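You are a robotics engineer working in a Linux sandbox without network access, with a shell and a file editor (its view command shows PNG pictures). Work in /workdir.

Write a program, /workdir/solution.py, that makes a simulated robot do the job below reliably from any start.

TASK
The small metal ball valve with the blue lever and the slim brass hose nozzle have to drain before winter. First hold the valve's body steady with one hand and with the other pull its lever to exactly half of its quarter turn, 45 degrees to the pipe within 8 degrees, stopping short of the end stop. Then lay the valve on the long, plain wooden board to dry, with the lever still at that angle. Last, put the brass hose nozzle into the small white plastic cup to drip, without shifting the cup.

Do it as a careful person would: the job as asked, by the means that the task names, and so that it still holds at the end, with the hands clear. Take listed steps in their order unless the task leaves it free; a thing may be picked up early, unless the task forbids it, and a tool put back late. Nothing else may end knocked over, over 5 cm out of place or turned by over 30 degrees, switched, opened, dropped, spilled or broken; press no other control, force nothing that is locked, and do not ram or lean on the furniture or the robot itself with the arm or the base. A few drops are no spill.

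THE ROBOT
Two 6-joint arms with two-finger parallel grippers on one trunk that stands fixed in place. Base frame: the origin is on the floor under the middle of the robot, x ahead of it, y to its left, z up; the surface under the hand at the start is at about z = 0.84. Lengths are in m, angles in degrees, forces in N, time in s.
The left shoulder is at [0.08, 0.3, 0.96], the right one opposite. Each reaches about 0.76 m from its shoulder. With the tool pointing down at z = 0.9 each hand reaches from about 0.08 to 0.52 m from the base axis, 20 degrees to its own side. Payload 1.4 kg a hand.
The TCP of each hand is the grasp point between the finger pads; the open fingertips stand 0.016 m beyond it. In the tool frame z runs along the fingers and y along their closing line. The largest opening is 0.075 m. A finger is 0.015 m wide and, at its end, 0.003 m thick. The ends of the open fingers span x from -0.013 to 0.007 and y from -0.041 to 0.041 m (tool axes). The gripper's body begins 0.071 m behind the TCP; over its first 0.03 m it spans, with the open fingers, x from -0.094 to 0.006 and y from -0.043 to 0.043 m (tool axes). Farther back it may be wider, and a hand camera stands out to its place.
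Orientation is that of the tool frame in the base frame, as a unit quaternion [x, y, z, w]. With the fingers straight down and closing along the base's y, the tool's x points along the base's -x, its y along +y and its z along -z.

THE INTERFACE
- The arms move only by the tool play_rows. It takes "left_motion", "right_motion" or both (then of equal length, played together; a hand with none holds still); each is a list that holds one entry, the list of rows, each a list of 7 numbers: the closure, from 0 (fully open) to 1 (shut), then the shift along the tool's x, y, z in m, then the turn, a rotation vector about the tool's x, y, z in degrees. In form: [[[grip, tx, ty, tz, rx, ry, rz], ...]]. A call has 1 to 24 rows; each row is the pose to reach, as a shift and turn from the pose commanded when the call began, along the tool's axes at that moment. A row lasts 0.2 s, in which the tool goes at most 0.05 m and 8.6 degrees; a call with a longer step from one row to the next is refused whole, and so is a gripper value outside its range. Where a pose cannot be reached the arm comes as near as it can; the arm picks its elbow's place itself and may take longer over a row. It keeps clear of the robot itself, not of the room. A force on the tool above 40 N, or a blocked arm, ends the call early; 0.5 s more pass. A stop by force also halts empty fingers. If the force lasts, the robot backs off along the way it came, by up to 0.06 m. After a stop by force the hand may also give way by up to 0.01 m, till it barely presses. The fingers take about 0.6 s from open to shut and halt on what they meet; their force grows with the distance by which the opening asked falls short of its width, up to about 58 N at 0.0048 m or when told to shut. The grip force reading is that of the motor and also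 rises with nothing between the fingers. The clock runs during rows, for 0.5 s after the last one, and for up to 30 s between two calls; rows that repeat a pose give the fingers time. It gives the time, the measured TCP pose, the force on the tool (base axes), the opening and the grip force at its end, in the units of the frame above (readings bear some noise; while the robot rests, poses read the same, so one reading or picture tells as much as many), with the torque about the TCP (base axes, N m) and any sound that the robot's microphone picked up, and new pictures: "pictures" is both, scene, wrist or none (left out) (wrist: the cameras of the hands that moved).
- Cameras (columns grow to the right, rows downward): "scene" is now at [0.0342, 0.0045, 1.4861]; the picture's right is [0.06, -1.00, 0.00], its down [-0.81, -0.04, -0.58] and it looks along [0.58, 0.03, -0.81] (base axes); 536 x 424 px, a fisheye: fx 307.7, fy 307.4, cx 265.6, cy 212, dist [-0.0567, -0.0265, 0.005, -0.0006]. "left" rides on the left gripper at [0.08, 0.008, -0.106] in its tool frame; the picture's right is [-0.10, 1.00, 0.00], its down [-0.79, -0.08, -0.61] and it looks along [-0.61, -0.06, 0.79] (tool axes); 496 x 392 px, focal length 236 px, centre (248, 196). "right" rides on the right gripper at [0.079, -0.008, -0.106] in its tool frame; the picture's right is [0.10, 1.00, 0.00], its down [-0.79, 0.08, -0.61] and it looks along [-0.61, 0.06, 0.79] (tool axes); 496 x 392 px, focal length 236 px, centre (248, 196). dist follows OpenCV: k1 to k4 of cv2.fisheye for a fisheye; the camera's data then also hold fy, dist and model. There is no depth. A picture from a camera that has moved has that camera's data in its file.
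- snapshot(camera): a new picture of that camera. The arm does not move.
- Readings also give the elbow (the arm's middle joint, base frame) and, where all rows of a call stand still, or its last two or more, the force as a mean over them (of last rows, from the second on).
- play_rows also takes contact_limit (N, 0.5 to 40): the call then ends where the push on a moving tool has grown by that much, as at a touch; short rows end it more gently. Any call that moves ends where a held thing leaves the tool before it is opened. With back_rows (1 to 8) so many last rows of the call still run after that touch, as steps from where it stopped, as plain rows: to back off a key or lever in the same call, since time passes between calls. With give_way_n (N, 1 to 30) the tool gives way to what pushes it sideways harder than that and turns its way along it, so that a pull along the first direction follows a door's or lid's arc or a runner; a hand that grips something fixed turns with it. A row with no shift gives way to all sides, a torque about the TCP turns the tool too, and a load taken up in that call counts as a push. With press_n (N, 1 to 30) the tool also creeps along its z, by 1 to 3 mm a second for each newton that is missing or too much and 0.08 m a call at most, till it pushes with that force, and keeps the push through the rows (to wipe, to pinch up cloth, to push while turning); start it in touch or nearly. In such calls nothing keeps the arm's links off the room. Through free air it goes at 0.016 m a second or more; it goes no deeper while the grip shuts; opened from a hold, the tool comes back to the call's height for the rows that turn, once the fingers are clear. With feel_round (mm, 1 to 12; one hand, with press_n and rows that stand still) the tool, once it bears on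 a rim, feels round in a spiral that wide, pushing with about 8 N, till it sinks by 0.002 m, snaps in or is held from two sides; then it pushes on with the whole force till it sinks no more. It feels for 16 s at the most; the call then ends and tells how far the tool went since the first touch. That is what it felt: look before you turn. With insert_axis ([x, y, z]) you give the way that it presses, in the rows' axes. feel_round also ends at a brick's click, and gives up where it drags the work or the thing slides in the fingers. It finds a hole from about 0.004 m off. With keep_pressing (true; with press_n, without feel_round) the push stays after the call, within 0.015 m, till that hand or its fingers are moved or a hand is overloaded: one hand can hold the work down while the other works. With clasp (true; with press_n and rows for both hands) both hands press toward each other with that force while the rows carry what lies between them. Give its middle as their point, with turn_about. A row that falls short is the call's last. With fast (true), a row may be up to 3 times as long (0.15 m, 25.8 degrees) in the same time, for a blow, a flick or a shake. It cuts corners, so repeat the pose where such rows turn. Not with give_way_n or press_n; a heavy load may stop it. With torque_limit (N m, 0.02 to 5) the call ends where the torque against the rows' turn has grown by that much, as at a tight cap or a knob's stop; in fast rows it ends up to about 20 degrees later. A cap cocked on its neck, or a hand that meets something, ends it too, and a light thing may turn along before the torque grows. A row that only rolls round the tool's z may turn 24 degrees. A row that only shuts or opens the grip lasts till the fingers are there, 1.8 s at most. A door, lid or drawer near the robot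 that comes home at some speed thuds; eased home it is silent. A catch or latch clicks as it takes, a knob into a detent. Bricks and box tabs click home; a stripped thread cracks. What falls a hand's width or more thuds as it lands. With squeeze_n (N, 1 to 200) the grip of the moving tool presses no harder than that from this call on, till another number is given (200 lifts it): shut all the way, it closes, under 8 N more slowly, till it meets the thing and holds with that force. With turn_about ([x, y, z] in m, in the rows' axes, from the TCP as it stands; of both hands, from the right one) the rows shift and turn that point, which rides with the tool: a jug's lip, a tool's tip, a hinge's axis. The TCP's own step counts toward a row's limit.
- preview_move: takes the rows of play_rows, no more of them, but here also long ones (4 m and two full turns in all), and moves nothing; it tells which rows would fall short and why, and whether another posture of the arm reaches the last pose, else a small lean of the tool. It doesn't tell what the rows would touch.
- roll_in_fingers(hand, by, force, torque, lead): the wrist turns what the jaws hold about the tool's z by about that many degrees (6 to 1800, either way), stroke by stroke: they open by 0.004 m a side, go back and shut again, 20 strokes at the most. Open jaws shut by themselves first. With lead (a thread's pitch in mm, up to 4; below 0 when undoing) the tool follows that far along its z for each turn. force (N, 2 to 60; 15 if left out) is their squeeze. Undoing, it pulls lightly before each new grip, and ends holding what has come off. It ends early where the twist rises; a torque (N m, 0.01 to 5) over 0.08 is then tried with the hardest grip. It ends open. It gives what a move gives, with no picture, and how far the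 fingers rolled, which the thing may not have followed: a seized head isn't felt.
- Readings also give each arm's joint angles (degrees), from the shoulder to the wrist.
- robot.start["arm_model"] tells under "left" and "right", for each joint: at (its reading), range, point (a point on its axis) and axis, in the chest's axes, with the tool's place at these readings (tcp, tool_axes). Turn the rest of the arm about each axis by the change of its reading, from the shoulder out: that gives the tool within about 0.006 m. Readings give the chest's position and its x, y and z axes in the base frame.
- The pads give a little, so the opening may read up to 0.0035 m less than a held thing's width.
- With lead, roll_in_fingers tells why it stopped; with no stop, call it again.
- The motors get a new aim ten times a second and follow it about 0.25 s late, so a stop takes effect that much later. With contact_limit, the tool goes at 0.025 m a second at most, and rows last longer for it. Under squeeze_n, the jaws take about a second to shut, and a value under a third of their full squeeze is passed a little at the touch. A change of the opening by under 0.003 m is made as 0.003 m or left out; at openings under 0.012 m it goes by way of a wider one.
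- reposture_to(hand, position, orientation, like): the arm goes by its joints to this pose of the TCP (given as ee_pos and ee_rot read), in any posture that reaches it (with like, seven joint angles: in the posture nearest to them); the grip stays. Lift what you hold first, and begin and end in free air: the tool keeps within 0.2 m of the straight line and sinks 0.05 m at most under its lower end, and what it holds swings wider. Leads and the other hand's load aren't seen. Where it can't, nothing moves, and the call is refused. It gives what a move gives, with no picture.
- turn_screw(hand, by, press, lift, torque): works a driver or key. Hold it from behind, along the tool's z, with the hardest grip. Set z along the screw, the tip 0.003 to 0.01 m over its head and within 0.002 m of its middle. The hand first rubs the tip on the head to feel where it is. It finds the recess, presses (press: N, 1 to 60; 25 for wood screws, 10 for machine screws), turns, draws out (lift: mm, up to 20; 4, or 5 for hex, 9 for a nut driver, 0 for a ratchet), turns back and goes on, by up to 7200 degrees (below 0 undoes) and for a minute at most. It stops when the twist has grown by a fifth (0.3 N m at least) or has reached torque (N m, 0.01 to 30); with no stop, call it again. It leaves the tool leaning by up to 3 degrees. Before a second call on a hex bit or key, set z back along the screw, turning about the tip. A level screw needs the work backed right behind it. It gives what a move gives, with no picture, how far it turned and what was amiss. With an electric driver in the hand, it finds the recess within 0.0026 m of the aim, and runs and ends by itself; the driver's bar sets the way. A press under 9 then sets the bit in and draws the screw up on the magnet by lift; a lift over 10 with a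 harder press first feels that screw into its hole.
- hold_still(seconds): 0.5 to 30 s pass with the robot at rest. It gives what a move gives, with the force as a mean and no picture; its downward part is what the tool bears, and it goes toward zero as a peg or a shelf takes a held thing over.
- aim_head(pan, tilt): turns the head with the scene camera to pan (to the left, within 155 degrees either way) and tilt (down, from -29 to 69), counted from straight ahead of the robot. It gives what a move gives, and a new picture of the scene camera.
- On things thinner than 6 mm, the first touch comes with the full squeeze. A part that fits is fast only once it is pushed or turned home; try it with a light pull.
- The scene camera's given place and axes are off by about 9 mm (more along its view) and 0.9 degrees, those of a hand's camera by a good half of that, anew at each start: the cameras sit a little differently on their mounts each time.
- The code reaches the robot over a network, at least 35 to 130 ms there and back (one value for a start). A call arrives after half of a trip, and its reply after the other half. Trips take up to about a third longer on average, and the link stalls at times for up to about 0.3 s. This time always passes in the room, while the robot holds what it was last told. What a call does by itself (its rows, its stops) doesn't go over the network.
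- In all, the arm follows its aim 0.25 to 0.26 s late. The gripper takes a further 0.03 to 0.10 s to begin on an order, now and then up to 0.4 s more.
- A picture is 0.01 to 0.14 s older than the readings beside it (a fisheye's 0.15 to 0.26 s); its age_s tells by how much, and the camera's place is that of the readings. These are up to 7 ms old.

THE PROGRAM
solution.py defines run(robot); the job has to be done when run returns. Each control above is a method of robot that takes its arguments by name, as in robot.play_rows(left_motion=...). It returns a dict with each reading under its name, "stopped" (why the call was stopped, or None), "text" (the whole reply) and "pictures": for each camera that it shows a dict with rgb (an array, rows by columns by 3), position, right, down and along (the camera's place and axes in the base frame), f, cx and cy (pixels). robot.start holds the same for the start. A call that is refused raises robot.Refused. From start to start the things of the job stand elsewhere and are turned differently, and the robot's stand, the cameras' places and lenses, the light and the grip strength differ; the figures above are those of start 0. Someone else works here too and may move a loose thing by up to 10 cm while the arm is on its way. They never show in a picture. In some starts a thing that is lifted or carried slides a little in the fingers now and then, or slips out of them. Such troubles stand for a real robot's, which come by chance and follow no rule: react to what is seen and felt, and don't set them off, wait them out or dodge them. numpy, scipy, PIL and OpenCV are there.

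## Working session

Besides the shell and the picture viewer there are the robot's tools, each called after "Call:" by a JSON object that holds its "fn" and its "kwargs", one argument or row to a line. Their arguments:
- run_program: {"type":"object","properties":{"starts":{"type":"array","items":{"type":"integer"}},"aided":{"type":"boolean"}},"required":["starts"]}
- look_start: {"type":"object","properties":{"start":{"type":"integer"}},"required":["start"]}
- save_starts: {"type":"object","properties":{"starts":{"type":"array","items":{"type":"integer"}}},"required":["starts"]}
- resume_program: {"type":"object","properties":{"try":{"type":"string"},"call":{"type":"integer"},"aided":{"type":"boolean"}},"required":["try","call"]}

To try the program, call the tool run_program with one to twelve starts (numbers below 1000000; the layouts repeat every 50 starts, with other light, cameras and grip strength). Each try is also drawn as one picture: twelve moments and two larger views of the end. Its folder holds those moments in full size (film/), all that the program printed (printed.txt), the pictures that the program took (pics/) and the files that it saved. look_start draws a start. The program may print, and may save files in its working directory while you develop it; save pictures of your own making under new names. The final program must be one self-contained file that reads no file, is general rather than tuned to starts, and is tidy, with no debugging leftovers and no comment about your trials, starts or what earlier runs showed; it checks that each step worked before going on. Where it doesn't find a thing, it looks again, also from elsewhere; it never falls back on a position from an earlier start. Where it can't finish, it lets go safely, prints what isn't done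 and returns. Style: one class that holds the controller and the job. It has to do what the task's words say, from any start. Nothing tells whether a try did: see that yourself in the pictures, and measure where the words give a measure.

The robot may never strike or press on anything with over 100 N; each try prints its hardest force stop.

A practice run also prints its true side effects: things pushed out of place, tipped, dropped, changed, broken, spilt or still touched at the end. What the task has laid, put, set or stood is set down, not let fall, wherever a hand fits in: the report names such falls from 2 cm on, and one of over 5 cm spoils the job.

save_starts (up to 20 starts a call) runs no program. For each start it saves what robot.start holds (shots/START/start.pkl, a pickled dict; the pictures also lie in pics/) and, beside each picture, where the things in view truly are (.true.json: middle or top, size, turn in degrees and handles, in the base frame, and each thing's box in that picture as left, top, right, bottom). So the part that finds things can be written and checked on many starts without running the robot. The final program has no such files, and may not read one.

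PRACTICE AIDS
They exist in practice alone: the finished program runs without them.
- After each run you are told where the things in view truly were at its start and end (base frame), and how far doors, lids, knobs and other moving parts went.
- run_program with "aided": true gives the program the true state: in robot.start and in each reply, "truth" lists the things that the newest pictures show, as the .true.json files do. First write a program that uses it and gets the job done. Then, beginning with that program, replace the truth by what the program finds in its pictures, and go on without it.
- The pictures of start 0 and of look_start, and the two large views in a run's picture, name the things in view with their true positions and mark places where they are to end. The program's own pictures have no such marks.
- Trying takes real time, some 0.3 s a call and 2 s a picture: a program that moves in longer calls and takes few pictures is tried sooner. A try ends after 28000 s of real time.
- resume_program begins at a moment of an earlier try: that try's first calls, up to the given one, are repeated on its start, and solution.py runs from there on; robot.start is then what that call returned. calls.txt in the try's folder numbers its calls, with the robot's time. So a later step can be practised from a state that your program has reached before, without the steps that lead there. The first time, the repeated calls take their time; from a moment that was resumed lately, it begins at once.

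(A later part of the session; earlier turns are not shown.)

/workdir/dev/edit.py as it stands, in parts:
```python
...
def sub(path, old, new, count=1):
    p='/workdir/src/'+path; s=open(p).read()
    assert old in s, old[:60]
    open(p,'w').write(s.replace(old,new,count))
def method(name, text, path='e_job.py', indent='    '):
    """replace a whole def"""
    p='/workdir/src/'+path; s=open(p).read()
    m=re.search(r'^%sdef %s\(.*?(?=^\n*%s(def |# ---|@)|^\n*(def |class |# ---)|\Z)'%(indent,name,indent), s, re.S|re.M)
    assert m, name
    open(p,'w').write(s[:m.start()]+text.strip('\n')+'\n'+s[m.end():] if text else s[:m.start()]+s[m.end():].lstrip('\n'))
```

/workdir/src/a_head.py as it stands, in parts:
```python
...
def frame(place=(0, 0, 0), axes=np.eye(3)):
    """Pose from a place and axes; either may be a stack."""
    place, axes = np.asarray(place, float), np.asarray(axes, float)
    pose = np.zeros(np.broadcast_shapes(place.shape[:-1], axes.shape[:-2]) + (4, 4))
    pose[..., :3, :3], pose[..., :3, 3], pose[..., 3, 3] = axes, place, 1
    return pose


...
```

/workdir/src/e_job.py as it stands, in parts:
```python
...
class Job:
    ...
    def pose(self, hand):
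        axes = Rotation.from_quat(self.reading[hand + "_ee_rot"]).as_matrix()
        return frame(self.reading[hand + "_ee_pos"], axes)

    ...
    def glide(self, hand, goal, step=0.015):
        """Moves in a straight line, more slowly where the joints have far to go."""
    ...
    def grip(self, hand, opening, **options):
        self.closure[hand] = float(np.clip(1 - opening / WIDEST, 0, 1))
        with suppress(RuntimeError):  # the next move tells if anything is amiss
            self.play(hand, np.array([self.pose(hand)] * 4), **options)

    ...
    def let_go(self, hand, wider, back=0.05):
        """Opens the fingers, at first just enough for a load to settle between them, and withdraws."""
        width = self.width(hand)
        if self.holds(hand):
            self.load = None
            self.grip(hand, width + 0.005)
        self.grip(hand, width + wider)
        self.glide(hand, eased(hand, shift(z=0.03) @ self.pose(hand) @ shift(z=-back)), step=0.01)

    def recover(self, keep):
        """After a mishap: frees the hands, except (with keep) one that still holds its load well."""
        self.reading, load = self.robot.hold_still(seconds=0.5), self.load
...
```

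Call:
{"fn": "run_program", "kwargs": {
  "starts": [28,31,33,34],
  "aided": true
}}

```text
start 28: the program ran to its end; ended at 213 s after 122 calls; force stops 0; side effects: spare ball valve is still touched; picture: runs/038_start28/film.png
truly, at the start (base frame, m): ball valve middle [0.476, -0.166, 0.862], turned -33.0 degrees; ball valve lever middle [0.489, -0.174, 0.888], turned to 0.0 degrees (shut 90.0, open 0.0); oak shelf board middle [0.452, 0.073, 0.85], turned 73.0 degrees; hose nozzle middle [0.574, 0.05, 0.882], turned 25.0 degrees; mixing cup middle [0.643, 0.166, 0.873], turned 55.0 degrees; chore list middle [0.585, -0.28, 0.84], its own corners [[0.634, -0.206, 0.84], [0.524, -0.215, 0.84], [0.536, -0.355, 0.84], [0.646, -0.345, 0.84]], 100% lying open; trailer hubcap middle [0.49, -0.55, 0.853], turned -90.0 degrees; wheel cloth middle [0.727, -0.447, 0.843], its own corners [[0.796, -0.522, 0.844], [0.799, -0.383, 0.843], [0.661, -0.375, 0.845], [0.658, -0.514, 0.843]], 100% lying open; tin of paste wax middle [0.78, -0.26, 0.853], turned 90.0 degrees; sanding block middle [0.79, -0.1, 0.855], turned 90.0 degrees; waxing brush middle [0.77, 0.062, 0.882], turned 90.0 degrees
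truly, at the end (base frame, m): ball valve middle [0.534, -0.095, 0.886], turned 83.0 degrees; ball valve lever middle [0.536, -0.079, 0.912], turned to 0.0 degrees (shut 90.0, open 0.0); oak shelf board middle [0.452, 0.073, 0.85], turned 73.0 degrees; hose nozzle middle [0.574, 0.05, 0.882], turned 25.0 degrees; mixing cup middle [0.643, 0.166, 0.873], turned 55.0 degrees; chore list middle [0.585, -0.28, 0.84], its own corners [[0.634, -0.206, 0.84], [0.524, -0.215, 0.84], [0.536, -0.355, 0.84], [0.646, -0.345, 0.84]], 100% lying open; sanding block middle [0.79, -0.1, 0.855], turned 90.0 degrees; tin of paste wax middle [0.78, -0.26, 0.853], turned 90.0 degrees; waxing brush middle [0.77, 0.062, 0.882], turned 90.0 degrees; trailer hubcap middle [0.49, -0.55, 0.853], turned -90.0 degrees
truly, parts that move: ball valve lever turns from 90 (shut) to 0 (open) degrees: 0 at the start, 0 to 0 on the way, 0 at the end
Done.

start 31: the program ran to its end; ended at 150 s after 91 calls; force stops 0; side effects: spare ball valve is still touched; picture: runs/038_start31/film.png
truly, at the start (base frame, m): ball valve middle [0.466, -0.101, 0.862], turned 23.0 degrees; ball valve lever middle [0.48, -0.095, 0.888], turned to 0.0 degrees (shut 90.0, open 0.0); oak shelf board middle [0.41, 0.076, 0.85], turned -90.0 degrees; hose nozzle middle [0.618, 0.109, 0.882], turned -12.0 degrees; mixing cup middle [0.52, 0.13, 0.873], turned 40.0 degrees; chore list middle [0.535, -0.33, 0.84], its own corners [[0.584, -0.256, 0.84], [0.474, -0.265, 0.84], [0.486, -0.405, 0.84], [0.596, -0.395, 0.84]], 100% lying open; trailer hubcap middle [0.44, -0.6, 0.853], turned -90.0 degrees; tin of paste wax middle [0.73, -0.31, 0.853], turned 90.0 degrees; wheel cloth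 middle [0.677, -0.497, 0.843], its own corners [[0.746, -0.572, 0.844], [0.749, -0.433, 0.843], [0.611, -0.425, 0.845], [0.608, -0.564, 0.843]], 100% lying open; sanding block middle [0.74, -0.15, 0.855], turned 90.0 degrees; waxing brush middle [0.72, 0.103, 0.882], turned 90.0 degrees
truly, at the end (base frame, m): ball valve middle [0.417, -0.214, 0.894], turned -6.0 degrees; ball valve lever middle [0.434, -0.215, 0.918], turned to 0.0 degrees (shut 90.0, open 0.0); oak shelf board middle [0.41, 0.076, 0.85], turned -90.0 degrees; hose nozzle middle [0.618, 0.109, 0.882], turned -12.0 degrees; mixing cup middle [0.52, 0.13, 0.873], turned 40.0 degrees; chore list middle [0.535, -0.33, 0.84], its own corners [[0.584, -0.256, 0.84], [0.474, -0.265, 0.84], [0.486, -0.405, 0.84], [0.596, -0.395, 0.84]], 100% lying open; tin of paste wax middle [0.73, -0.31, 0.853], turned 90.0 degrees; sanding block middle [0.74, -0.15, 0.855], turned 90.0 degrees; trailer hubcap middle [0.44, -0.6, 0.853], turned -90.0 degrees; wheel cloth middle [0.677, -0.497, 0.843], its own corners [[0.746, -0.572, 0.844], [0.749, -0.433, 0.843], [0.611, -0.425, 0.845], [0.608, -0.564, 0.843]], 100% lying open
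truly, parts that move: ball valve lever turns from 90 (shut) to 0 (open) degrees: 0 at the start, 0 to 0 on the way, 0 at the end
Done.

start 33: the program ran to its end; ended at 213 s after 125 calls; force stops 0; side effects: spare ball valve is still touched; picture: runs/038_start33/film.png
truly, at the start (base frame, m): ball valve middle [0.531, -0.193, 0.862], turned -91.0 degrees; ball valve lever middle [0.531, -0.208, 0.888], turned to 0.0 degrees (shut 90.0, open 0.0); oak shelf board middle [0.377, -0.029, 0.85], turned 64.0 degrees; hose nozzle middle [0.68, -0.095, 0.882], turned -139.0 degrees; mixing cup middle [0.606, 0.091, 0.873], turned 19.0 degrees; chore list middle [0.485, -0.38, 0.84], its own corners [[0.534, -0.306, 0.84], [0.424, -0.315, 0.84], [0.436, -0.455, 0.84], [0.546, -0.445, 0.84]], 100% lying open; tin of paste wax middle [0.68, -0.36, 0.853], turned 90.0 degrees; sanding block middle [0.69, -0.2, 0.855], turned 90.0 degrees; wheel cloth middle [0.627, -0.547, 0.843], its own corners [[0.696, -0.622, 0.844], [0.699, -0.483, 0.843], [0.561, -0.475, 0.845], [0.558, -0.614, 0.843]], 100% lying open
truly, at the end (base frame, m): ball valve middle [0.452, -0.084, 0.887], turned 5.0 degrees; ball valve lever middle [0.468, -0.082, 0.912], turned to 0.0 degrees (shut 90.0, open 0.0); oak shelf board middle [0.353, -0.047, 0.85], turned 61.0 degrees; hose nozzle middle [0.68, -0.095, 0.882], turned -139.0 degrees; mixing cup middle [0.606, 0.091, 0.873], turned 19.0 degrees; sanding block middle [0.69, -0.2, 0.855], turned 90.0 degrees; chore list middle [0.485, -0.38, 0.84], its own corners [[0.534, -0.306, 0.84], [0.424, -0.315, 0.84], [0.436, -0.455, 0.84], [0.546, -0.445, 0.84]], 100% lying open; waxing brush middle [0.746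, 0.007, 0.882], turned 90.0 degrees; tin of paste wax middle [0.68, -0.36, 0.853], turned 90.0 degrees
truly, parts that move: ball valve lever turns from 90 (shut) to 0 (open) degrees: 0 at the start, 0 to 0.1 on the way, 0 at the end
Done.

start 34: the program ran to its end; ended at 281 s after 161 calls; force stops 0; side effects: spare ball valve is still touched; picture: runs/038_start34/film.png
truly, at the start (base frame, m): ball valve middle [0.547, -0.124, 0.862], turned -179.0 degrees; ball valve lever middle [0.532, -0.124, 0.888], turned to 0.0 degrees (shut 90.0, open 0.0); oak shelf board middle [0.378, 0.049, 0.85], turned -142.0 degrees; hose nozzle middle [0.626, 0.072, 0.882], turned 122.0 degrees; mixing cup middle [0.552, 0.113, 0.873], turned 96.0 degrees; chore list middle [0.485, -0.28, 0.84], its own corners [[0.534, -0.206, 0.84], [0.424, -0.215, 0.84], [0.436, -0.355, 0.84], [0.546, -0.345, 0.84]], 100% lying open; trailer hubcap middle [0.39, -0.55, 0.853], turned -90.0 degrees; wheel cloth middle [0.627, -0.447, 0.843], its own corners [[0.696, -0.522, 0.844], [0.699, -0.383, 0.843], [0.561, -0.375, 0.845], [0.558, -0.514, 0.843]], 100% lying open; tin of paste wax middle [0.68, -0.26, 0.853], turned 90.0 degrees; sanding block middle [0.69, -0.1, 0.855], turned 90.0 degrees; waxing brush middle [0.708, 0.107, 0.882], turned 90.0 degrees; spray bottle middle [0.7, -0.6, 0.975], turned -70.0 degrees; spray bottle trigger middle [0.687, -0.566, 1.065], turned to -0.0 degrees (shut 0.0, open 20.0)
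truly, at the end (base frame, m): ball valve middle [0.524, -0.075, 0.892], turned 62.0 degrees; ball valve lever middle [0.532, -0.061, 0.917], turned to 0.0 degrees (shut 90.0, open 0.0); oak shelf board middle [0.378, 0.049, 0.85], turned -142.0 degrees; hose nozzle middle [0.626, 0.072, 0.882], turned 122.0 degrees; mixing cup middle [0.552, 0.113, 0.873], turned 96.0 degrees; sanding block middle [0.69, -0.1, 0.855], turned 90.0 degrees; chore list middle [0.485, -0.28, 0.84], its own corners [[0.534, -0.206, 0.84], [0.424, -0.215, 0.84], [0.436, -0.355, 0.84], [0.546, -0.345, 0.84]], 100% lying open; tin of paste wax middle [0.68, -0.26, 0.853], turned 90.0 degrees; waxing brush middle [0.708, 0.107, 0.882], turned 90.0 degrees; wheel cloth middle [0.627, -0.447, 0.843], its own corners [[0.696, -0.522, 0.844], [0.699, -0.383, 0.843], [0.561, -0.375, 0.845], [0.558, -0.514, 0.843]], 100% lying open
truly, parts that move: ball valve lever turns from 90 (shut) to 0 (open) degrees: 0 at the start, 0 to 0 on the way, 0 at the end; spray bottle trigger turns from 0 (shut) to 20 (open) degrees: -0 at the start, -0 to -0 on the way, -0 at the end
Done.
```

```bash
cd /workdir; cat > dev/ev2.sh <<'EOF'
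#!/bin/bash
# main events of a run after a pattern
awk -v p="$2" '$0 ~ p {f=1} f' /workdir/runs/$1/log.txt | grep -E '> take|> nudge|choose_spot|!|~|grip [rl] 0.0[0-3].* [3-6][0-9]\.|TRUE (oak|mixing)|valve\[|> set_down' | sed 's/board\[.*\(valve\[[^]]*\]\).*/\1/; s/  */ /g' | cut -c1-${3:-125}
EOF
chmod +x dev/ev2.sh; for s in 28 33 34; do echo == $s; dev/ev2.sh 038_start$s TIP; done; cat runs/038*/log.txt | grep -o 'F \[.*' | tr -d 'F[],' | awk '{n=sqrt($1*$1+$2*$2+$3*$3); print int(n/5)*5}' | sort -n | uniq -c
```

```text
== 28
 ~ TIP
 ! drain_valve/pick: RuntimeError('the valve slipped')
 valve[464 -161 861|-72 0 105]
 > take <valve right c3.51 o52 - [-31 11 20|-161 5 -104]> [466 -169 854|-73 1 102] t=90 #45
 grip r 0.0288 50.6
 = choose_spot [549 -143 841|10 0 24]
 > set_down [549 -143 841|10 0 24] t=115 #64
 valve[557 -140 861|-10 0 105]
 > take <valve right c6.48 o52 - [-31 11 20|-157 6 -104]> [554 -143 863|-9 1 103] t=156 #84
 grip r 0.0255 51.5
 = choose_spot [543 -89 841|80 0 24]
 > set_down [543 -89 841|80 0 24] t=174 #96
 valve[535 -96 840|81 0 0]
 > take <valve right c0.00 o75 D [-31 0 21|180 40 180]> [545 -87 843|83 -1 -1] t=200 #112
 grip r 0.0257 50.7
== 33
 ~ TIP
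 ! drain_valve/pick: RuntimeError('the valve slipped')
 valve[512 -157 861|-88 0 105]
 > take <valve left c3.78 o52 - [-31 11 20|-157 6 -104]> [518 -159 866|-89 2 109] t=101 #52
 grip l 0.0258 54.9
 = choose_spot [520 -56 841|50 0 24]
 > set_down [520 -56 841|50 0 24] t=124 #68
 valve[537 -51 840|55 0 0]
 > take <valve right c0.00 o75 D [-31 0 21|180 40 180]> [523 -50 834|55 1 0] t=150 #84
 ! drain_valve/pick/take: RuntimeError('the valve is not where it was')
 valve[445 -62 840|40 0 0]
 > take <valve right c8.78 o75 D [-31 0 21|165 28 180]> [449 -66 834|39 0 0] t=170 #94
 TRUE oak shelf board ([0.378, -0.028, 0.85], 64.0, 0)
 TRUE oak shelf board ([0.379, -0.028, 0.85], 64.0, 0)
 TRUE oak shelf board ([0.379, -0.027, 0.85], 64.0, 0)
 ! drain_valve/pick/take: RuntimeError('the hand does not get to the valve')
 TRUE oak shelf board ([0.353, -0.047, 0.85], 61.0, 0)
 valve[449 -67 840|40 0 0]
 > take <valve right c4.00 o75 D [-31 0 21|145 40 -180]> [451 -65 834|41 1 4] t=198 #113
 grip r 0.0258 53.3
== 34
 ~ TIP
 ! drain_valve/pick: RuntimeError('the valve slipped')
 valve[505 -130 861|-175 0 105]
 > take <valve right c5.48 o52 - [31 11 20|-23 6 104]> [505 -129 859|-177 2 108] t=96 #52
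 ! drain_valve/pick/take: RuntimeError('the hand does not get to the valve')
 valve[528 -146 861|-139 0 105]
 > take <valve left c5.43 o52 - [-31 11 20|-149 -6 -110]> [525 -155 866|-136 0 104] t=176 #90
 grip l 0.0257 53.9
 = choose_spot [545 -56 841|50 0 24]
 > set_down [545 -56 841|50 0 24] t=204 #109
 valve[555 -81 840|60 0 0]
 > take <valve right c0.00 o75 D [-31 0 21|180 40 180]> [544 -56 850|59 -2 2] t=228 #124
 grip r 0.0257 53.7
 ~ STOP stopped in row 7 (right hand): the held thing left the tool; the commanded pose is now the measured one
 ! drain_valve/pick/take: RuntimeError('the valve slipped')
 valve[529 -72 840|60 0 0]
 > take <valve right c0.00 o75 D [-31 0 21|180 40 180]> [532 -63 849|60 -3 1] t=263 #145
 grip r 0.0257 54.1
     91 0
     50 5
      5 10
      1 15
      2 20
      1 25
```

```bash
cd /workdir; awk '/t=150 #84/{f=1} f' runs/038_start33/log.txt | cut -c1-150 | head -52; echo; awk '/t=96 #52/{f=1} f' runs/038_start34/log.txt | cut -c1-150 | head -36
```

```text
    > take <valve right c0.00 o75 D [-31 0 21|180 40 180]> [523 -50 834|55 1 0] t=150 #84
         TRUE ball valve ([0.449, -0.063, 0.862], 41.0, 0)
      travel r [487 -100 910|-125 39 -180] miss [3, 2, 0] clear 22 #85 F [-7, -3, -1]
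      fit26 valve 0.12 [494 -53 836|56 -1 0] d [-30, -3, 2]
      ! drain_valve/pick/take: RuntimeError('the valve is not where it was')
> recover t=152 #86
  grip r 0.075 0.1
  travel r [330 -360 1030|180 10 180] miss [1, 0, -1] clear 171 #90 F [1, 0, 1]
> drain_valve t=161 #90
  > survey board valve nozzle cup t=161 #90
    fit27 board 0.69 [373 -26 840|64 0 0] d [23, -26, 0]
    fit28 board 0.69 [373 -26 840|64 0 0] d [0, 0, 0]
    fit29 valve 0.50 [445 -62 840|40 0 0] d [15, 18, 0]
    fit30 nozzle 0.55 [668 -93 839|0 0 0] d [-2, 67, -1]
    fit31 cup 0.66 [606 91 840|0 0 0] d [16, 11, 0]
    fit32 cup 0.67 [606 91 840|-18 0 0] d [0, -1, 0]
  board[373 -26 840|64 0 0] nozzle[668 -93 840|0 0 0] cup[606 91 840|-18 0 0] valve[445 -62 840|40 0 0]
  > pick valve t=162 #92
    choose_grasp <valve right c8.78 o75 D [-31 0 21|165 28 180]>
    travel r [385 -98 962|-155 28 -180] miss [2, -2, 7] clear 66 #93 F [2, 0, 3]
    fit33 valve 0.53 [449 -66 834|39 0 0] d [4, -4, -6]
    fit34 valve 0.53 [448 -66 834|38 1 0] d [3, -4, -6]
    = find [449 -66 834|39 0 0]
    head_error [0.007, 0.009, 0.0] [449 -66 840|39 0 0]
    choose_grasp <valve right c8.78 o75 D [-31 0 21|165 28 180]>
    = choose_nudge (12.246 arr)
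    > take <valve right c8.78 o75 D [-31 0 21|165 28 180]> [449 -66 834|39 0 0] t=170 #94
      travel r [404 -94 914|-157 28 180] miss [2, 0, 2] clear 24 #95 F [-1, 0, 4]
      fit35 valve 0.48 [450 -66 835|39 1 2] d [1, -1, 2]
      head_error [0.006, 0.01, 0.0] [450 -66 840|39 0 0]
      settle r [416 -91 879|-157 27 178] miss [0, 1, -1] clear 0 #97 F [0, 0, 3]
      fit36 valve 0.40 [450 -66 836|39 1 1] d [0, 0, 1]
      head_error [0.005, 0.009, 0.0] [451 -66 840|39 0 0]
         TRUE oak shelf board ([0.378, -0.028, 0.85], 64.0, 0)
         TRUE oak shelf board ([0.379, -0.028, 0.85], 64.0, 0)
      settle r [426 -86 858|-157 27 179] miss [7, 6, 13] clear -4 #101 F [-6, -4, 17]
      fit37 valve 0.37 [448 -67 836|40 1 1] d [-2, -1, 0]
      head_error [0.007, 0.01, 0.0] [449 -67 840|40 0 0]
         TRUE oak shelf board ([0.379, -0.027, 0.85], 64.0, 0)
      settle r [425 -87 858|-156 26 179] miss [7, 6, 7] clear -9 #105 F [-5, -3, 26]
      ! drain_valve/pick/take: RuntimeError('the hand does not get to the valve')
> recover t=180 #105
  grip r 0.075 0.1
     TRUE oak shelf board ([0.353, -0.047, 0.85], 61.0, 0)
  travel r [330 -360 1030|180 10 180] miss [-1, -2, 11] clear 181 #109 F [2, 1, -2]
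> drain_valve t=188 #109
  > survey board valve nozzle cup t=188 #109
    fit38 board 0.68 [353 -49 840|60 0 0] d [3, 31, 0]
    fit39 board 0.68 [353 -49 840|60 0 0] d [-25, -18, 0]
    fit40 valve 0.54 [449 -67 840|40 0 0] d [19, 13, 0]
    fit41 nozzle 0.53 [670 -98 840|0 0 0] d [0, -18, 0]
    fit42 cup 0.66 [610 86 840|0 0 0] d [21, 6, 0]

    > take <valve right c5.48 o52 - [31 11 20|-23 6 104]> [505 -129 859|-177 2 108] t=96 #52
      travel r [449 -85 914|-163 22 -144] miss [-1, 4, 7] clear 31 #53 F [5, 5, 2]
      fit20 valve 0.52 [508 -132 858|-176 4 110] d [3, -3, -2]
      head_error [0.011, 0.004, 0.0] [509 -132 861|-176 0 105]
      settle r [463 -99 877|-161 23 -141] miss [1, 1, 4] clear -2 #57 F [0, 2, 4]
      fit21 valve 0.49 [508 -134 858|-176 5 110] d [0, -2, 1]
      head_error [0.011, 0.006, 0.0] [509 -135 861|-176 0 105]
         TRUE ball valve ([0.51, -0.118, 0.856], -168.0, 105)
         TRUE ball valve ([0.51, -0.119, 0.856], -165.0, 103)
      settle r [475 -114 860|-161 24 -142] miss [1, 3, 5] clear -5 #63 F [-9, 10, 18]
         TRUE ball valve ([0.511, -0.12, 0.856], -164.0, 99)
      fit22 valve 0.39 [512 -148 860|-177 7 111] d [6, -14, 0]
      head_error [0.006, 0.02, 0.0] [514 -149 861|-177 0 105]
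         TRUE ball valve ([0.518, -0.128, 0.856], -164.0, 104)
         TRUE ball valve ([0.518, -0.128, 0.856], -163.0, 105)
      settle r [480 -127 859|-162 26 -139] miss [9, 4, 4] clear -7 #68 F [-5, 12, 20]
      ! drain_valve/pick/take: RuntimeError('the hand does not get to the valve')
> recover t=111 #68
  grip r 0.0516 0.1
     TRUE ball valve ([0.517, -0.135, 0.856], -136.0, 105)
  travel r [330 -360 1030|180 10 180] miss [3, 1, -3] clear 169 #72 F [4, 0, 3]
> drain_valve t=119 #72
  > survey board valve nozzle cup t=119 #72
    fit23 board 0.63 [386 33 840|37 0 0] d [36, 33, 0]
    fit24 board 0.62 [386 33 840|37 0 0] d [0, 0, 0]
    fit25 valve 0.18 [490 -132 840|-163 0 0] d [-20, 28, 0]
    fit26 valve 0.41 [541 -165 861|-136 0 105] d [20, 7, 0]
    fit27 nozzle 0.46 [625 58 840|0 0 0] d [-45, 138, 0]
    fit28 cup 0.63 [562 99 840|0 0 0] d [-28, 19, 0]
    fit29 cup 0.66 [562 99 841|60 0 0] d [0, 0, 1]
    > inspect valve [514 -149 861|-177 0 105] t=120 #74
      travel r [516 -141 972|-46 -18 -178] miss [-3, 4, 4] clear 85 #76 F [-6, -4, -1]
      fit30 valve 0.58 [528 -146 857|-139 3 103] d [-6, 14, -3]
      travel r [330 -360 1030|180 10 180] miss [5, -4, 0] clear 172 #79 F [4, 0, 2]
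    = inspect True
  board[386 33 840|37 0 0] nozzle[625 58 840|0 0 0] cup[562 99 840|60 0 0] valve[528 -146 861|-139 0 105]
```

```bash
cd /workdir; cat > /tmp/e5.py <<'EOF'
import sys; sys.path.insert(0,'dev')
from edit import *
sub('e_job.py','''        self.grip(hand, width + wider)
''','''        self.grip(hand, width + wider)
        force = np.array(self.reading[hand + "_wrist_force"])
        if norm(force) > 12:  # gives way first, so as not to drag along what it bears on
            self.glide(hand, frame(force / 1000) @ self.pose(hand))
''')
EOF
python3 /tmp/e5.py; dev/build.sh dev/dbg.py; cp -r src dev/src_v6
```

```text
(no output)
```

Call:
{"fn": "run_program", "kwargs": {
  "starts": [35,36,38,39,41,42,43,44],
  "aided": true
}}

```text
start 35: the program ran to its end; ended at 509 s after 272 calls; force stops 0; side effects: none; picture: runs/039_start35/film.png
truly, at the start (base frame, m): ball valve middle [0.651, -0.061, 0.862], turned 172.0 degrees; ball valve lever middle [0.636, -0.059, 0.888], turned to 0.0 degrees (shut 90.0, open 0.0); oak shelf board middle [0.409, 0.092, 0.85], turned 122.0 degrees; hose nozzle middle [0.55, 0.155, 0.882], turned 65.0 degrees; mixing cup middle [0.611, 0.233, 0.873], turned -133.0 degrees; chore list middle [0.535, -0.23, 0.84], its own corners [[0.584, -0.156, 0.84], [0.474, -0.165, 0.84], [0.486, -0.305, 0.84], [0.596, -0.295, 0.84]], 100% lying open; trailer hubcap middle [0.44, -0.5, 0.853], turned -90.0 degrees; wheel cloth middle [0.677, -0.397, 0.843], its own corners [[0.746, -0.472, 0.844], [0.749, -0.333, 0.843], [0.611, -0.325, 0.845], [0.608, -0.464, 0.843]], 100% lying open; tin of paste wax middle [0.73, -0.21, 0.853], turned 90.0 degrees; waxing brush middle [0.774, 0.157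, 0.882], turned 90.0 degrees; sanding block middle [0.74, -0.05, 0.855], turned 90.0 degrees; spray bottle middle [0.75, -0.55, 0.975], turned -70.0 degrees; spray bottle trigger middle [0.737, -0.516, 1.065], turned to -0.0 degrees (shut 0.0, open 20.0)
truly, at the end (base frame, m): ball valve middle [0.405, 0.101, 0.882], turned 108.0 degrees; ball valve lever middle [0.412, 0.115, 0.908], turned to 45.8 degrees (shut 90.0, open 0.0); oak shelf board middle [0.405, 0.093, 0.85], turned 120.0 degrees; hose nozzle middle [0.613, 0.238, 0.886], turned 45.0 degrees; mixing cup middle [0.613, 0.233, 0.873], turned -133.0 degrees; trailer hubcap middle [0.44, -0.5, 0.853], turned -90.0 degrees; chore list middle [0.536, -0.232, 0.84], its own corners [[0.575, -0.152, 0.84], [0.467, -0.175, 0.84], [0.496, -0.311, 0.84], [0.604, -0.289, 0.84]], 100% lying open; wheel cloth middle [0.677, -0.397, 0.843], its own corners [[0.746, -0.472, 0.844], [0.749, -0.333, 0.843], [0.611, -0.325, 0.845], [0.608, -0.464, 0.843]], 100% lying open; spray bottle trigger middle [0.737, -0.516, 1.065], turned to -0.0 degrees (shut 0.0, open 20.0)
truly, parts that move: ball valve lever turns from 90 (shut) to 0 (open) degrees: 0 at the start, 0 to 45.8 on the way, 45.8 at the end; spray bottle trigger turns from 0 (shut) to 20 (open) degrees: -0 at the start, -0 to -0 on the way, -0 at the end
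Done.

start 36: the program ran to its end; ended at 188 s after 130 calls; force stops 0; side effects: none; picture: runs/039_start36/film.png
truly, at the start (base frame, m): ball valve middle [0.531, -0.087, 0.862], turned 107.0 degrees; ball valve lever middle [0.527, -0.073, 0.888], turned to 0.0 degrees (shut 90.0, open 0.0); oak shelf board middle [0.453, 0.113, 0.85], turned 112.0 degrees; hose nozzle middle [0.617, 0.042, 0.882], turned 6.0 degrees; mixing cup middle [0.656, 0.2, 0.873], turned 88.0 degrees; chore list middle [0.585, -0.28, 0.84], its own corners [[0.634, -0.206, 0.84], [0.524, -0.215, 0.84], [0.536, -0.355, 0.84], [0.646, -0.345, 0.84]], 100% lying open; trailer hubcap middle [0.49, -0.55, 0.853], turned -90.0 degrees; wheel cloth middle [0.727, -0.447, 0.843], its own corners [[0.796, -0.522, 0.844], [0.799, -0.383, 0.843], [0.661, -0.375, 0.845], [0.658, -0.514, 0.843]], 100% lying open; tin of paste wax middle [0.78, -0.26, 0.853], turned 90.0 degrees; sanding block middle [0.79, -0.1, 0.855], turned 90.0 degrees
truly, at the end (base frame, m): ball valve middle [0.449, 0.111, 0.882], turned 84.0 degrees; ball valve lever middle [0.461, 0.12, 0.908], turned to 47.8 degrees (shut 90.0, open 0.0); oak shelf board middle [0.453, 0.113, 0.85], turned 112.0 degrees; hose nozzle middle [0.656, 0.204, 0.887], turned 30.0 degrees; mixing cup middle [0.658, 0.201, 0.873], turned 88.0 degrees; trailer hubcap middle [0.49, -0.55, 0.853], turned -90.0 degrees; chore list middle [0.585, -0.28, 0.84], its own corners [[0.634, -0.206, 0.84], [0.524, -0.215, 0.84], [0.536, -0.355, 0.84], [0.646, -0.345, 0.84]], 100% lying open; wheel cloth middle [0.727, -0.447, 0.843], its own corners [[0.796, -0.522, 0.844], [0.799, -0.383, 0.843], [0.661, -0.375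, 0.845], [0.658, -0.514, 0.843]], 100% lying open
truly, parts that move: ball valve lever turns from 90 (shut) to 0 (open) degrees: 0 at the start, 0 to 47.8 on the way, 47.8 at the end
Done.

start 38: the program ran to its end; ended at 269 s after 171 calls; force stops 0; side effects: none; picture: runs/039_start38/film.png
truly, at the start (base frame, m): ball valve middle [0.466, -0.137, 0.862], turned -105.0 degrees; ball valve lever middle [0.462, -0.151, 0.888], turned to 0.0 degrees (shut 90.0, open 0.0); oak shelf board middle [0.369, 0.08, 0.85], turned -90.0 degrees; hose nozzle middle [0.514, 0.038, 0.882], turned -139.0 degrees; mixing cup middle [0.511, 0.11, 0.873], turned 172.0 degrees; chore list middle [0.535, -0.28, 0.84], its own corners [[0.584, -0.206, 0.84], [0.474, -0.215, 0.84], [0.486, -0.355, 0.84], [0.596, -0.345, 0.84]], 100% lying open; trailer hubcap middle [0.44, -0.55, 0.853], turned -90.0 degrees; wheel cloth middle [0.677, -0.447, 0.843], its own corners [[0.746, -0.522, 0.844], [0.749, -0.383, 0.843], [0.611, -0.375, 0.845], [0.608, -0.514, 0.843]], 100% lying open; tin of paste wax middle [0.73, -0.26, 0.853], turned 90.0 degrees; waxing brush middle [0.679, 0.107, 0.882], turned 90.0 degrees; sanding block middle [0.74, -0.1, 0.855], turned 90.0 degrees
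truly, at the end (base frame, m): ball valve middle [0.365, 0.085, 0.882], turned 91.0 degrees; ball valve lever middle [0.376, 0.095, 0.908], turned to 46.8 degrees (shut 90.0, open 0.0); oak shelf board middle [0.369, 0.08, 0.85], turned -90.0 degrees; hose nozzle middle [0.518, 0.112, 0.886], turned -167.0 degrees; mixing cup middle [0.511, 0.11, 0.873], turned 172.0 degrees; trailer hubcap middle [0.44, -0.55, 0.853], turned -90.0 degrees; chore list middle [0.535, -0.28, 0.84], its own corners [[0.584, -0.206, 0.84], [0.474, -0.215, 0.84], [0.486, -0.355, 0.84], [0.596, -0.345, 0.84]], 100% lying open; wheel cloth middle [0.677, -0.447, 0.843], its own corners [[0.746, -0.522, 0.844], [0.749, -0.383, 0.843], [0.611, -0.375, 0.845], [0.608, -0.514, 0.843]], 100% lying open; tin of paste wax middle [0.73, -0.26, 0.853], turned 90.0 degrees
truly, parts that move: ball valve lever turns from 90 (shut) to 0 (open) degrees: 0 at the start, 0 to 46.8 on the way, 46.8 at the end; spray bottle trigger turns from 0 (shut) to 20 (open) degrees: -0 at the start, -0 to -0 on the way, -0 at the end
Done.

start 39: the program ran to its end; ended at 193 s after 121 calls; force stops 0; side effects: none; picture: runs/039_start39/film.png
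truly, at the start (base frame, m): ball valve middle [0.575, -0.036, 0.862], turned 55.0 degrees; ball valve lever middle [0.583, -0.024, 0.888], turned to 0.0 degrees (shut 90.0, open 0.0); oak shelf board middle [0.442, 0.031, 0.85], turned -88.0 degrees; hose nozzle middle [0.541, 0.054, 0.882], turned -88.0 degrees; mixing cup middle [0.555, 0.255, 0.873], turned -62.0 degrees; chore list middle [0.585, -0.23, 0.84], its own corners [[0.634, -0.156, 0.84], [0.524, -0.165, 0.84], [0.536, -0.305, 0.84], [0.646, -0.295, 0.84]], 100% lying open; trailer hubcap middle [0.49, -0.5, 0.853], turned -90.0 degrees; wheel cloth middle [0.727, -0.397, 0.843], its own corners [[0.796, -0.472, 0.844], [0.799, -0.333, 0.843], [0.661, -0.325, 0.845], [0.658, -0.464, 0.843]], 100% lying open; tin of paste wax middle [0.78, -0.21, 0.853], turned 90.0 degrees; waxing brush middle [0.77, 0.102, 0.882], turned 90.0 degrees
truly, at the end (base frame, m): ball valve middle [0.443, 0.039, 0.882], turned 97.0 degrees; ball valve lever middle [0.451, 0.051, 0.908], turned to 43.3 degrees (shut 90.0, open 0.0); oak shelf board middle [0.442, 0.031, 0.85], turned -88.0 degrees; hose nozzle middle [0.545, 0.258, 0.886], turned -63.0 degrees; mixing cup middle [0.546, 0.254, 0.873], turned -63.0 degrees; trailer hubcap middle [0.49, -0.5, 0.853], turned -90.0 degrees; chore list middle [0.585, -0.23, 0.84], its own corners [[0.634, -0.156, 0.84], [0.524, -0.165, 0.84], [0.536, -0.305, 0.84], [0.646, -0.295, 0.84]], 100% lying open; wheel cloth middle [0.727, -0.397, 0.843], its own corners [[0.796, -0.472, 0.844], [0.799, -0.333, 0.843], [0.661, -0.325, 0.845], [0.658, -0.464, 0.843]], 100% lying open
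truly, parts that move: ball valve lever turns from 90 (shut) to 0 (open) degrees: 0 at the start, 0 to 43.3 on the way, 43.3 at the end
Done.

start 41: the program ran to its end; ended at 239 s after 152 calls; force stops 0; side effects: none; picture: runs/039_start41/film.png
truly, at the start (base frame, m): ball valve middle [0.532, -0.14, 0.862], turned -147.0 degrees; ball valve lever middle [0.519, -0.148, 0.888], turned to 0.0 degrees (shut 90.0, open 0.0); oak shelf board middle [0.46, 0.05, 0.85], turned -90.0 degrees; hose nozzle middle [0.615, 0.016, 0.882], turned 145.0 degrees; mixing cup middle [0.665, 0.105, 0.873], turned -40.0 degrees; chore list middle [0.585, -0.33, 0.84], its own corners [[0.634, -0.256, 0.84], [0.524, -0.265, 0.84], [0.536, -0.405, 0.84], [0.646, -0.395, 0.84]], 100% lying open; trailer hubcap middle [0.49, -0.6, 0.853], turned -90.0 degrees; tin of paste wax middle [0.78, -0.31, 0.853], turned 90.0 degrees; wheel cloth middle [0.727, -0.497, 0.843], its own corners [[0.796, -0.572, 0.844], [0.799, -0.433, 0.843], [0.661, -0.425, 0.845], [0.658, -0.564, 0.843]], 100% lying open; sanding block middle [0.79, -0.15, 0.855], turned 90.0 degrees; waxing brush middle [0.77, 0.077, 0.882], turned 90.0 degrees
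truly, at the end (base frame, m): ball valve middle [0.456, 0.099, 0.882], turned 80.0 degrees; ball valve lever middle [0.468, 0.108, 0.908], turned to 44.6 degrees (shut 90.0, open 0.0); oak shelf board middle [0.46, 0.05, 0.85], turned -90.0 degrees; hose nozzle middle [0.667, 0.107, 0.887], turned 105.0 degrees; mixing cup middle [0.666, 0.104, 0.873], turned -41.0 degrees; chore list middle [0.585, -0.33, 0.84], its own corners [[0.634, -0.256, 0.84], [0.524, -0.265, 0.84], [0.536, -0.405, 0.84], [0.646, -0.395, 0.84]], 100% lying open; trailer hubcap middle [0.49, -0.6, 0.853], turned -90.0 degrees
truly, parts that move: ball valve lever turns from 90 (shut) to 0 (open) degrees: 0 at the start, 0 to 44.6 on the way, 44.6 at the end; spray bottle trigger turns from 0 (shut) to 20 (open) degrees: -0 at the start, -0 to -0 on the way, -0 at the end
Done.

start 42: the program ran to its end; ended at 239 s after 149 calls; force stops 0; side effects: none; picture: runs/039_start42/film.png
truly, at the start (base frame, m): ball valve middle [0.58, -0.068, 0.862], turned -87.0 degrees; ball valve lever middle [0.581, -0.083, 0.888], turned to 0.0 degrees (shut 90.0, open 0.0); oak shelf board middle [0.392, 0.008, 0.85], turned 74.0 degrees; hose nozzle middle [0.661, -0.002, 0.882], turned 158.0 degrees; mixing cup middle [0.582, 0.045, 0.873], turned -55.0 degrees; chore list middle [0.485, -0.28, 0.84], its own corners [[0.534, -0.206, 0.84], [0.424, -0.215, 0.84], [0.436, -0.355, 0.84], [0.546, -0.345, 0.84]], 100% lying open; trailer hubcap middle [0.39, -0.55, 0.853], turned -90.0 degrees; wheel cloth middle [0.627, -0.447, 0.843], its own corners [[0.696, -0.522, 0.844], [0.699, -0.383, 0.843], [0.561, -0.375, 0.845], [0.558, -0.514, 0.843]], 100% lying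 open; tin of paste wax middle [0.68, -0.26, 0.853], turned 90.0 degrees; sanding block middle [0.69, -0.1, 0.855], turned 90.0 degrees; waxing brush middle [0.751, 0.107, 0.882], turned 90.0 degrees; spray bottle middle [0.7, -0.6, 0.975], turned -70.0 degrees; spray bottle trigger middle [0.687, -0.566, 1.065], turned to -0.0 degrees (shut 0.0, open 20.0)
truly, at the end (base frame, m): ball valve middle [0.401, 0.011, 0.882], turned 73.0 degrees; ball valve lever middle [0.414, 0.018, 0.908], turned to 46.1 degrees (shut 90.0, open 0.0); oak shelf board middle [0.392, 0.008, 0.85], turned 74.0 degrees; hose nozzle middle [0.58, 0.043, 0.887], turned 145.0 degrees; mixing cup middle [0.582, 0.045, 0.873], turned -55.0 degrees; chore list middle [0.485, -0.28, 0.84], its own corners [[0.534, -0.206, 0.84], [0.424, -0.215, 0.84], [0.436, -0.355, 0.84], [0.546, -0.345, 0.84]], 100% lying open; trailer hubcap middle [0.39, -0.55, 0.853], turned -90.0 degrees; wheel cloth middle [0.627, -0.447, 0.843], its own corners [[0.696, -0.522, 0.844], [0.699, -0.383, 0.843], [0.561, -0.375, 0.845], [0.558, -0.514, 0.843]], 100% lying open; tin of paste wax middle [0.68, -0.26, 0.853], turned 90.0 degrees; spray bottle trigger middle [0.687, -0.566, 1.065], turned to -0.0 degrees (shut 0.0, open 20.0)
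truly, parts that move: ball valve lever turns from 90 (shut) to 0 (open) degrees: 0 at the start, 0 to 46.1 on the way, 46.1 at the end; spray bottle trigger turns from 0 (shut) to 20 (open) degrees: -0 at the start, -0 to -0 on the way, -0 at the end; second garage door section turns from -4 (shut) to 100 (open) degrees: 0 at the start, 0 to 0 on the way, 0 at the end
Done.

start 43: the program ran to its end; ended at 262 s after 165 calls; force stops 0; side effects: none; picture: runs/039_start43/film.png
truly, at the start (base frame, m): ball valve middle [0.559, -0.123, 0.862], turned -154.0 degrees; ball valve lever middle [0.546, -0.13, 0.888], turned to 0.0 degrees (shut 90.0, open 0.0); oak shelf board middle [0.436, -0.008, 0.85], turned -83.0 degrees; hose nozzle middle [0.626, -0.012, 0.882], turned -145.0 degrees; mixing cup middle [0.654, 0.144, 0.873], turned -79.0 degrees; chore list middle [0.585, -0.28, 0.84], its own corners [[0.634, -0.206, 0.84], [0.524, -0.215, 0.84], [0.536, -0.355, 0.84], [0.646, -0.345, 0.84]], 100% lying open; trailer hubcap middle [0.49, -0.55, 0.853], turned -90.0 degrees; wheel cloth middle [0.727, -0.447, 0.843], its own corners [[0.796, -0.522, 0.844], [0.799, -0.383, 0.843], [0.661, -0.375, 0.845], [0.658, -0.514, 0.843]], 100% lying open; tin of paste wax middle [0.78, -0.26, 0.853], turned 90.0 degrees; waxing brush middle [0.79, 0.107, 0.882], turned 90.0 degrees; sanding block middle [0.79, -0.1, 0.855], turned 90.0 degrees
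truly, at the end (base frame, m): ball valve middle [0.434, -0.021, 0.882], turned 97.0 degrees; ball valve lever middle [0.443, -0.009, 0.908], turned to 43.8 degrees (shut 90.0, open 0.0); oak shelf board middle [0.436, -0.008, 0.85], turned -83.0 degrees; hose nozzle middle [0.656, 0.141, 0.887], turned -104.0 degrees; mixing cup middle [0.656, 0.143, 0.873], turned -79.0 degrees; trailer hubcap middle [0.49, -0.55, 0.853], turned -90.0 degrees; chore list middle [0.585, -0.28, 0.84], its own corners [[0.634, -0.206, 0.84], [0.524, -0.215, 0.84], [0.536, -0.355, 0.84], [0.646, -0.345, 0.84]], 100% lying open; wheel cloth middle [0.727, -0.447, 0.843], its own corners [[0.796, -0.522, 0.844], [0.799, -0.383, 0.843], [0.661, -0.375, 0.845], [0.658, -0.514, 0.843]], 100% lying open
truly, parts that move: ball valve lever turns from 90 (shut) to 0 (open) degrees: 0 at the start, 0 to 43.8 on the way, 43.8 at the end; spray bottle trigger turns from 0 (shut) to 20 (open) degrees: -0 at the start, -0 to -0 on the way, -0 at the end
Done.

start 44: the program ran to its end; ended at 226 s after 153 calls; force stops 0; side effects: none; picture: runs/039_start44/film.png
truly, at the start (base frame, m): ball valve middle [0.521, -0.114, 0.862], turned -126.0 degrees; ball valve lever middle [0.512, -0.126, 0.888], turned to 0.0 degrees (shut 90.0, open 0.0); oak shelf board middle [0.473, 0.014, 0.85], turned 179.0 degrees; hose nozzle middle [0.594, -0.074, 0.882], turned -116.0 degrees; mixing cup middle [0.602, 0.149, 0.873], turned -106.0 degrees; chore list middle [0.585, -0.28, 0.84], its own corners [[0.634, -0.206, 0.84], [0.524, -0.215, 0.84], [0.536, -0.355, 0.84], [0.646, -0.345, 0.84]], 100% lying open; trailer hubcap middle [0.49, -0.55, 0.853], turned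 -90.0 degrees; wheel cloth middle [0.727, -0.447, 0.843], its own corners [[0.796, -0.522, 0.844], [0.799, -0.383, 0.843], [0.661, -0.375, 0.845], [0.658, -0.514, 0.843]], 100% lying open; tin of paste wax middle [0.78, -0.26, 0.853], turned 90.0 degrees; sanding block middle [0.79, -0.1, 0.855], turned 90.0 degrees; waxing brush middle [0.77, 0.056, 0.882], turned 90.0 degrees
truly, at the end (base frame, m): ball valve middle [0.473, 0.023, 0.882], turned 1.0 degrees; ball valve lever middle [0.483, 0.013, 0.908], turned to 45.9 degrees (shut 90.0, open 0.0); oak shelf board middle [0.473, 0.014, 0.85], turned 179.0 degrees; hose nozzle middle [0.589, 0.155, 0.887], turned 177.0 degrees; mixing cup middle [0.603, 0.149, 0.873], turned -106.0 degrees; trailer hubcap middle [0.49, -0.55, 0.853], turned -90.0 degrees; chore list middle [0.585, -0.28, 0.84], its own corners [[0.634, -0.206, 0.84], [0.524, -0.215, 0.84], [0.536, -0.355, 0.84], [0.646, -0.345, 0.84]], 100% lying open
truly, parts that move: ball valve lever turns from 90 (shut) to 0 (open) degrees: 0 at the start, 0 to 45.9 on the way, 45.9 at the end; spray bottle trigger turns from 0 (shut) to 20 (open) degrees: -0 at the start, -0 to -0 on the way, -0 at the end
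Done.
```

```bash
cd /workdir; awk '/> stand_nozzle/{f=1} f' runs/039_start39/log.txt | cut -c1-150 | head -48; dev/ev2.sh 039_start35 survey
```

```text
  > stand_nozzle t=162 #97
       TRUE hose nozzle ([0.491, 0.267, 0.992], -78.0, 21)
    travel l [488 268 998|120 30 180] miss [3, -3, 5] clear 47 #98 F [9, 0, 2]
    fit31 cup 0.62 [541 257 835|12 4 0] d [-15, 0, -5]
    = find_cup [545 258 835|0 0 0]
    fit32 nozzle 0.46 [481 283 950|11 7 22] d [0, 0, 0]
    hold [-1 2 57|110 54 -180] 0.0192
       TRUE hose nozzle ([0.521, 0.294, 0.987], -78.0, 6)
       TRUE hose nozzle ([0.526, 0.295, 0.979], -77.0, 6)
    settle l [524 293 989|120 49 -180] miss [1, 2, 0] clear 25 #102 F [0, 0, 1]
    fit33 cup 0.63 [543 252 837|0 4 -1] d [1, -4, 2]
       TRUE hose nozzle ([0.546, 0.254, 0.97], -77.0, 5)
       TRUE hose nozzle ([0.552, 0.254, 0.976], -77.0, 5)
    settle l [548 253 984|120 49 -180] miss [2, 0, 2] clear 21 #105 F [-7, -1, -3]
    > confirm_cup t=171 #105
      fit34 cup 0.69 [557 257 841|0 0 0] d [-32, 17, 1]
      fit35 cup 0.70 [558 257 841|6 0 0] d [0, 0, 1]
       TRUE hose nozzle ([0.55, 0.254, 0.932], -77.0, 5)
    settle l [548 253 938|120 49 -180] miss [1, 0, 4] clear -22 #107 F [-2, 0, 0]
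    > lower [548 253 898|120 49 -180] t=173 #107
      . [548.7, 253.2, 920.0]
         TRUE hose nozzle ([0.549, 0.254, 0.91], -77.0, 5)
      . [548.5, 253.0, 910.0]
         TRUE hose nozzle ([0.549, 0.254, 0.9], -77.0, 6)
      . [548.7, 253.1, 903.7]
         TRUE hose nozzle ([0.55, 0.254, 0.894], -77.0, 6)
      . [548.2, 252.9, 899.7]
         TRUE hose nozzle ([0.549, 0.254, 0.89], -77.0, 6)
      . [550.2, 252.9, 897.7]
         TRUE hose nozzle ([0.551, 0.254, 0.888], -77.0, 6)
      . [552.4, 251.6, 897.3]
         TRUE hose nozzle ([0.553, 0.252, 0.888], -77.0, 7)
         TRUE mixing cup ([0.557, 0.254, 0.873], -62.0, 0)
      . [553.4, 251.0, 897.2]
         TRUE hose nozzle ([0.555, 0.251, 0.888], -76.0, 8)
      . [553.4, 251.3, 897.4]
    = lower True
       TRUE hose nozzle ([0.552, 0.257, 0.887], -69.0, 0)
       TRUE mixing cup ([0.553, 0.254, 0.873], -63.0, 0)
    grip l 0.0243 0.0
       TRUE hose nozzle ([0.55, 0.257, 0.887], -69.0, 0)
       TRUE mixing cup ([0.551, 0.254, 0.873], -62.0, 0)
    grip l 0.028 0.1
       TRUE hose nozzle ([0.546, 0.257, 0.887], -69.0, 0)
       TRUE mixing cup ([0.546, 0.254, 0.873], -63.0, 0)
  > nozzle_in_cup t=187 #118
    > survey cup t=187 #118
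         TRUE hose nozzle ([0.545, 0.258, 0.886], -63.0, 0)
 valve[669 -84 840|170 0 0]
 > take <valve right c3.22 o75 - [31 0 21|15 40 180]> [652 -49 854|173 2 -1] t=26 #14
 grip r 0.0257 53.1
 = choose_spot [425 -180 840|-80 0 0]
 ~ STOP stopped in row 4 (right hand): the held thing left the tool; the commanded pose is now the measured one
 ! drain_valve/travel: RuntimeError('the valve slipped')
 valve[561 -10 861|-173 0 105]
 > take <valve left c6.19 o52 - [31 11 20|-31 8 103]> [559 -35 866|-173 0 104] t=99 #47
 ! drain_valve/pick/take: RuntimeError('the valve is not where it was')
 TRUE oak shelf board ([0.405, 0.093, 0.85], 120.0, 0)
 valve[555 -7 861|-177 0 105]
 > take <valve left c6.13 o52 - [31 11 20|-17 -1 106]> [551 -29 869|-177 0 106] t=154 #70
 grip l 0.0256 54.2
 = choose_spot [519 -148 841|70 0 24]
 > set_down [519 -148 841|70 0 24] t=179 #87
 valve[544 -148 861|82 0 105]
 > take <valve right c9.09 o75 - [-31 8 12|-144 -19 -66]> [546 -153 873|82 0 102] t=232 #108
 grip r 0.0257 53.9
 = choose_spot [436 -137 861|-40 0 105]
 > set_down [436 -137 861|-40 0 105] t=260 #120
 valve[446 -135 861|-39 0 105]
 > take <valve right c9.48 o52 - [-31 11 20|-157 6 -104]> [447 -135 873|-38 2 105] t=312 #143
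 grip r 0.0256 53.9
 = choose_spot [499 -143 841|10 0 24]
 > set_down [499 -143 841|10 0 24] t=332 #156
 valve[510 -218 840|21 0 0]
 > take <valve right c0.00 o75 D [-31 0 21|-180 40 -180]> [506 -154 858|24 -4 1] t=355 #171
 grip r 0.0257 52.7
 grip l 0.0139 54.0
 > set_down [399 103 860|110 0 0] t=427 #213
 valve[412 117 860|106 0 0]
 valve[412 117 860|106 0 0]
 valve[412 117 860|106 0 0]
 > take <nozzle left c0.08 o75 D [0 0 63|150 50 180]> [547 148 846|0 -1 -3] t=461 #233
 grip l 0.0157 49.0
 TRUE mixing cup ([0.612, 0.233, 0.873], -133.0, 0)
 TRUE mixing cup ([0.613, 0.233, 0.873], -133.0, 0)
 valve[413 107 860|106 0 0]
```

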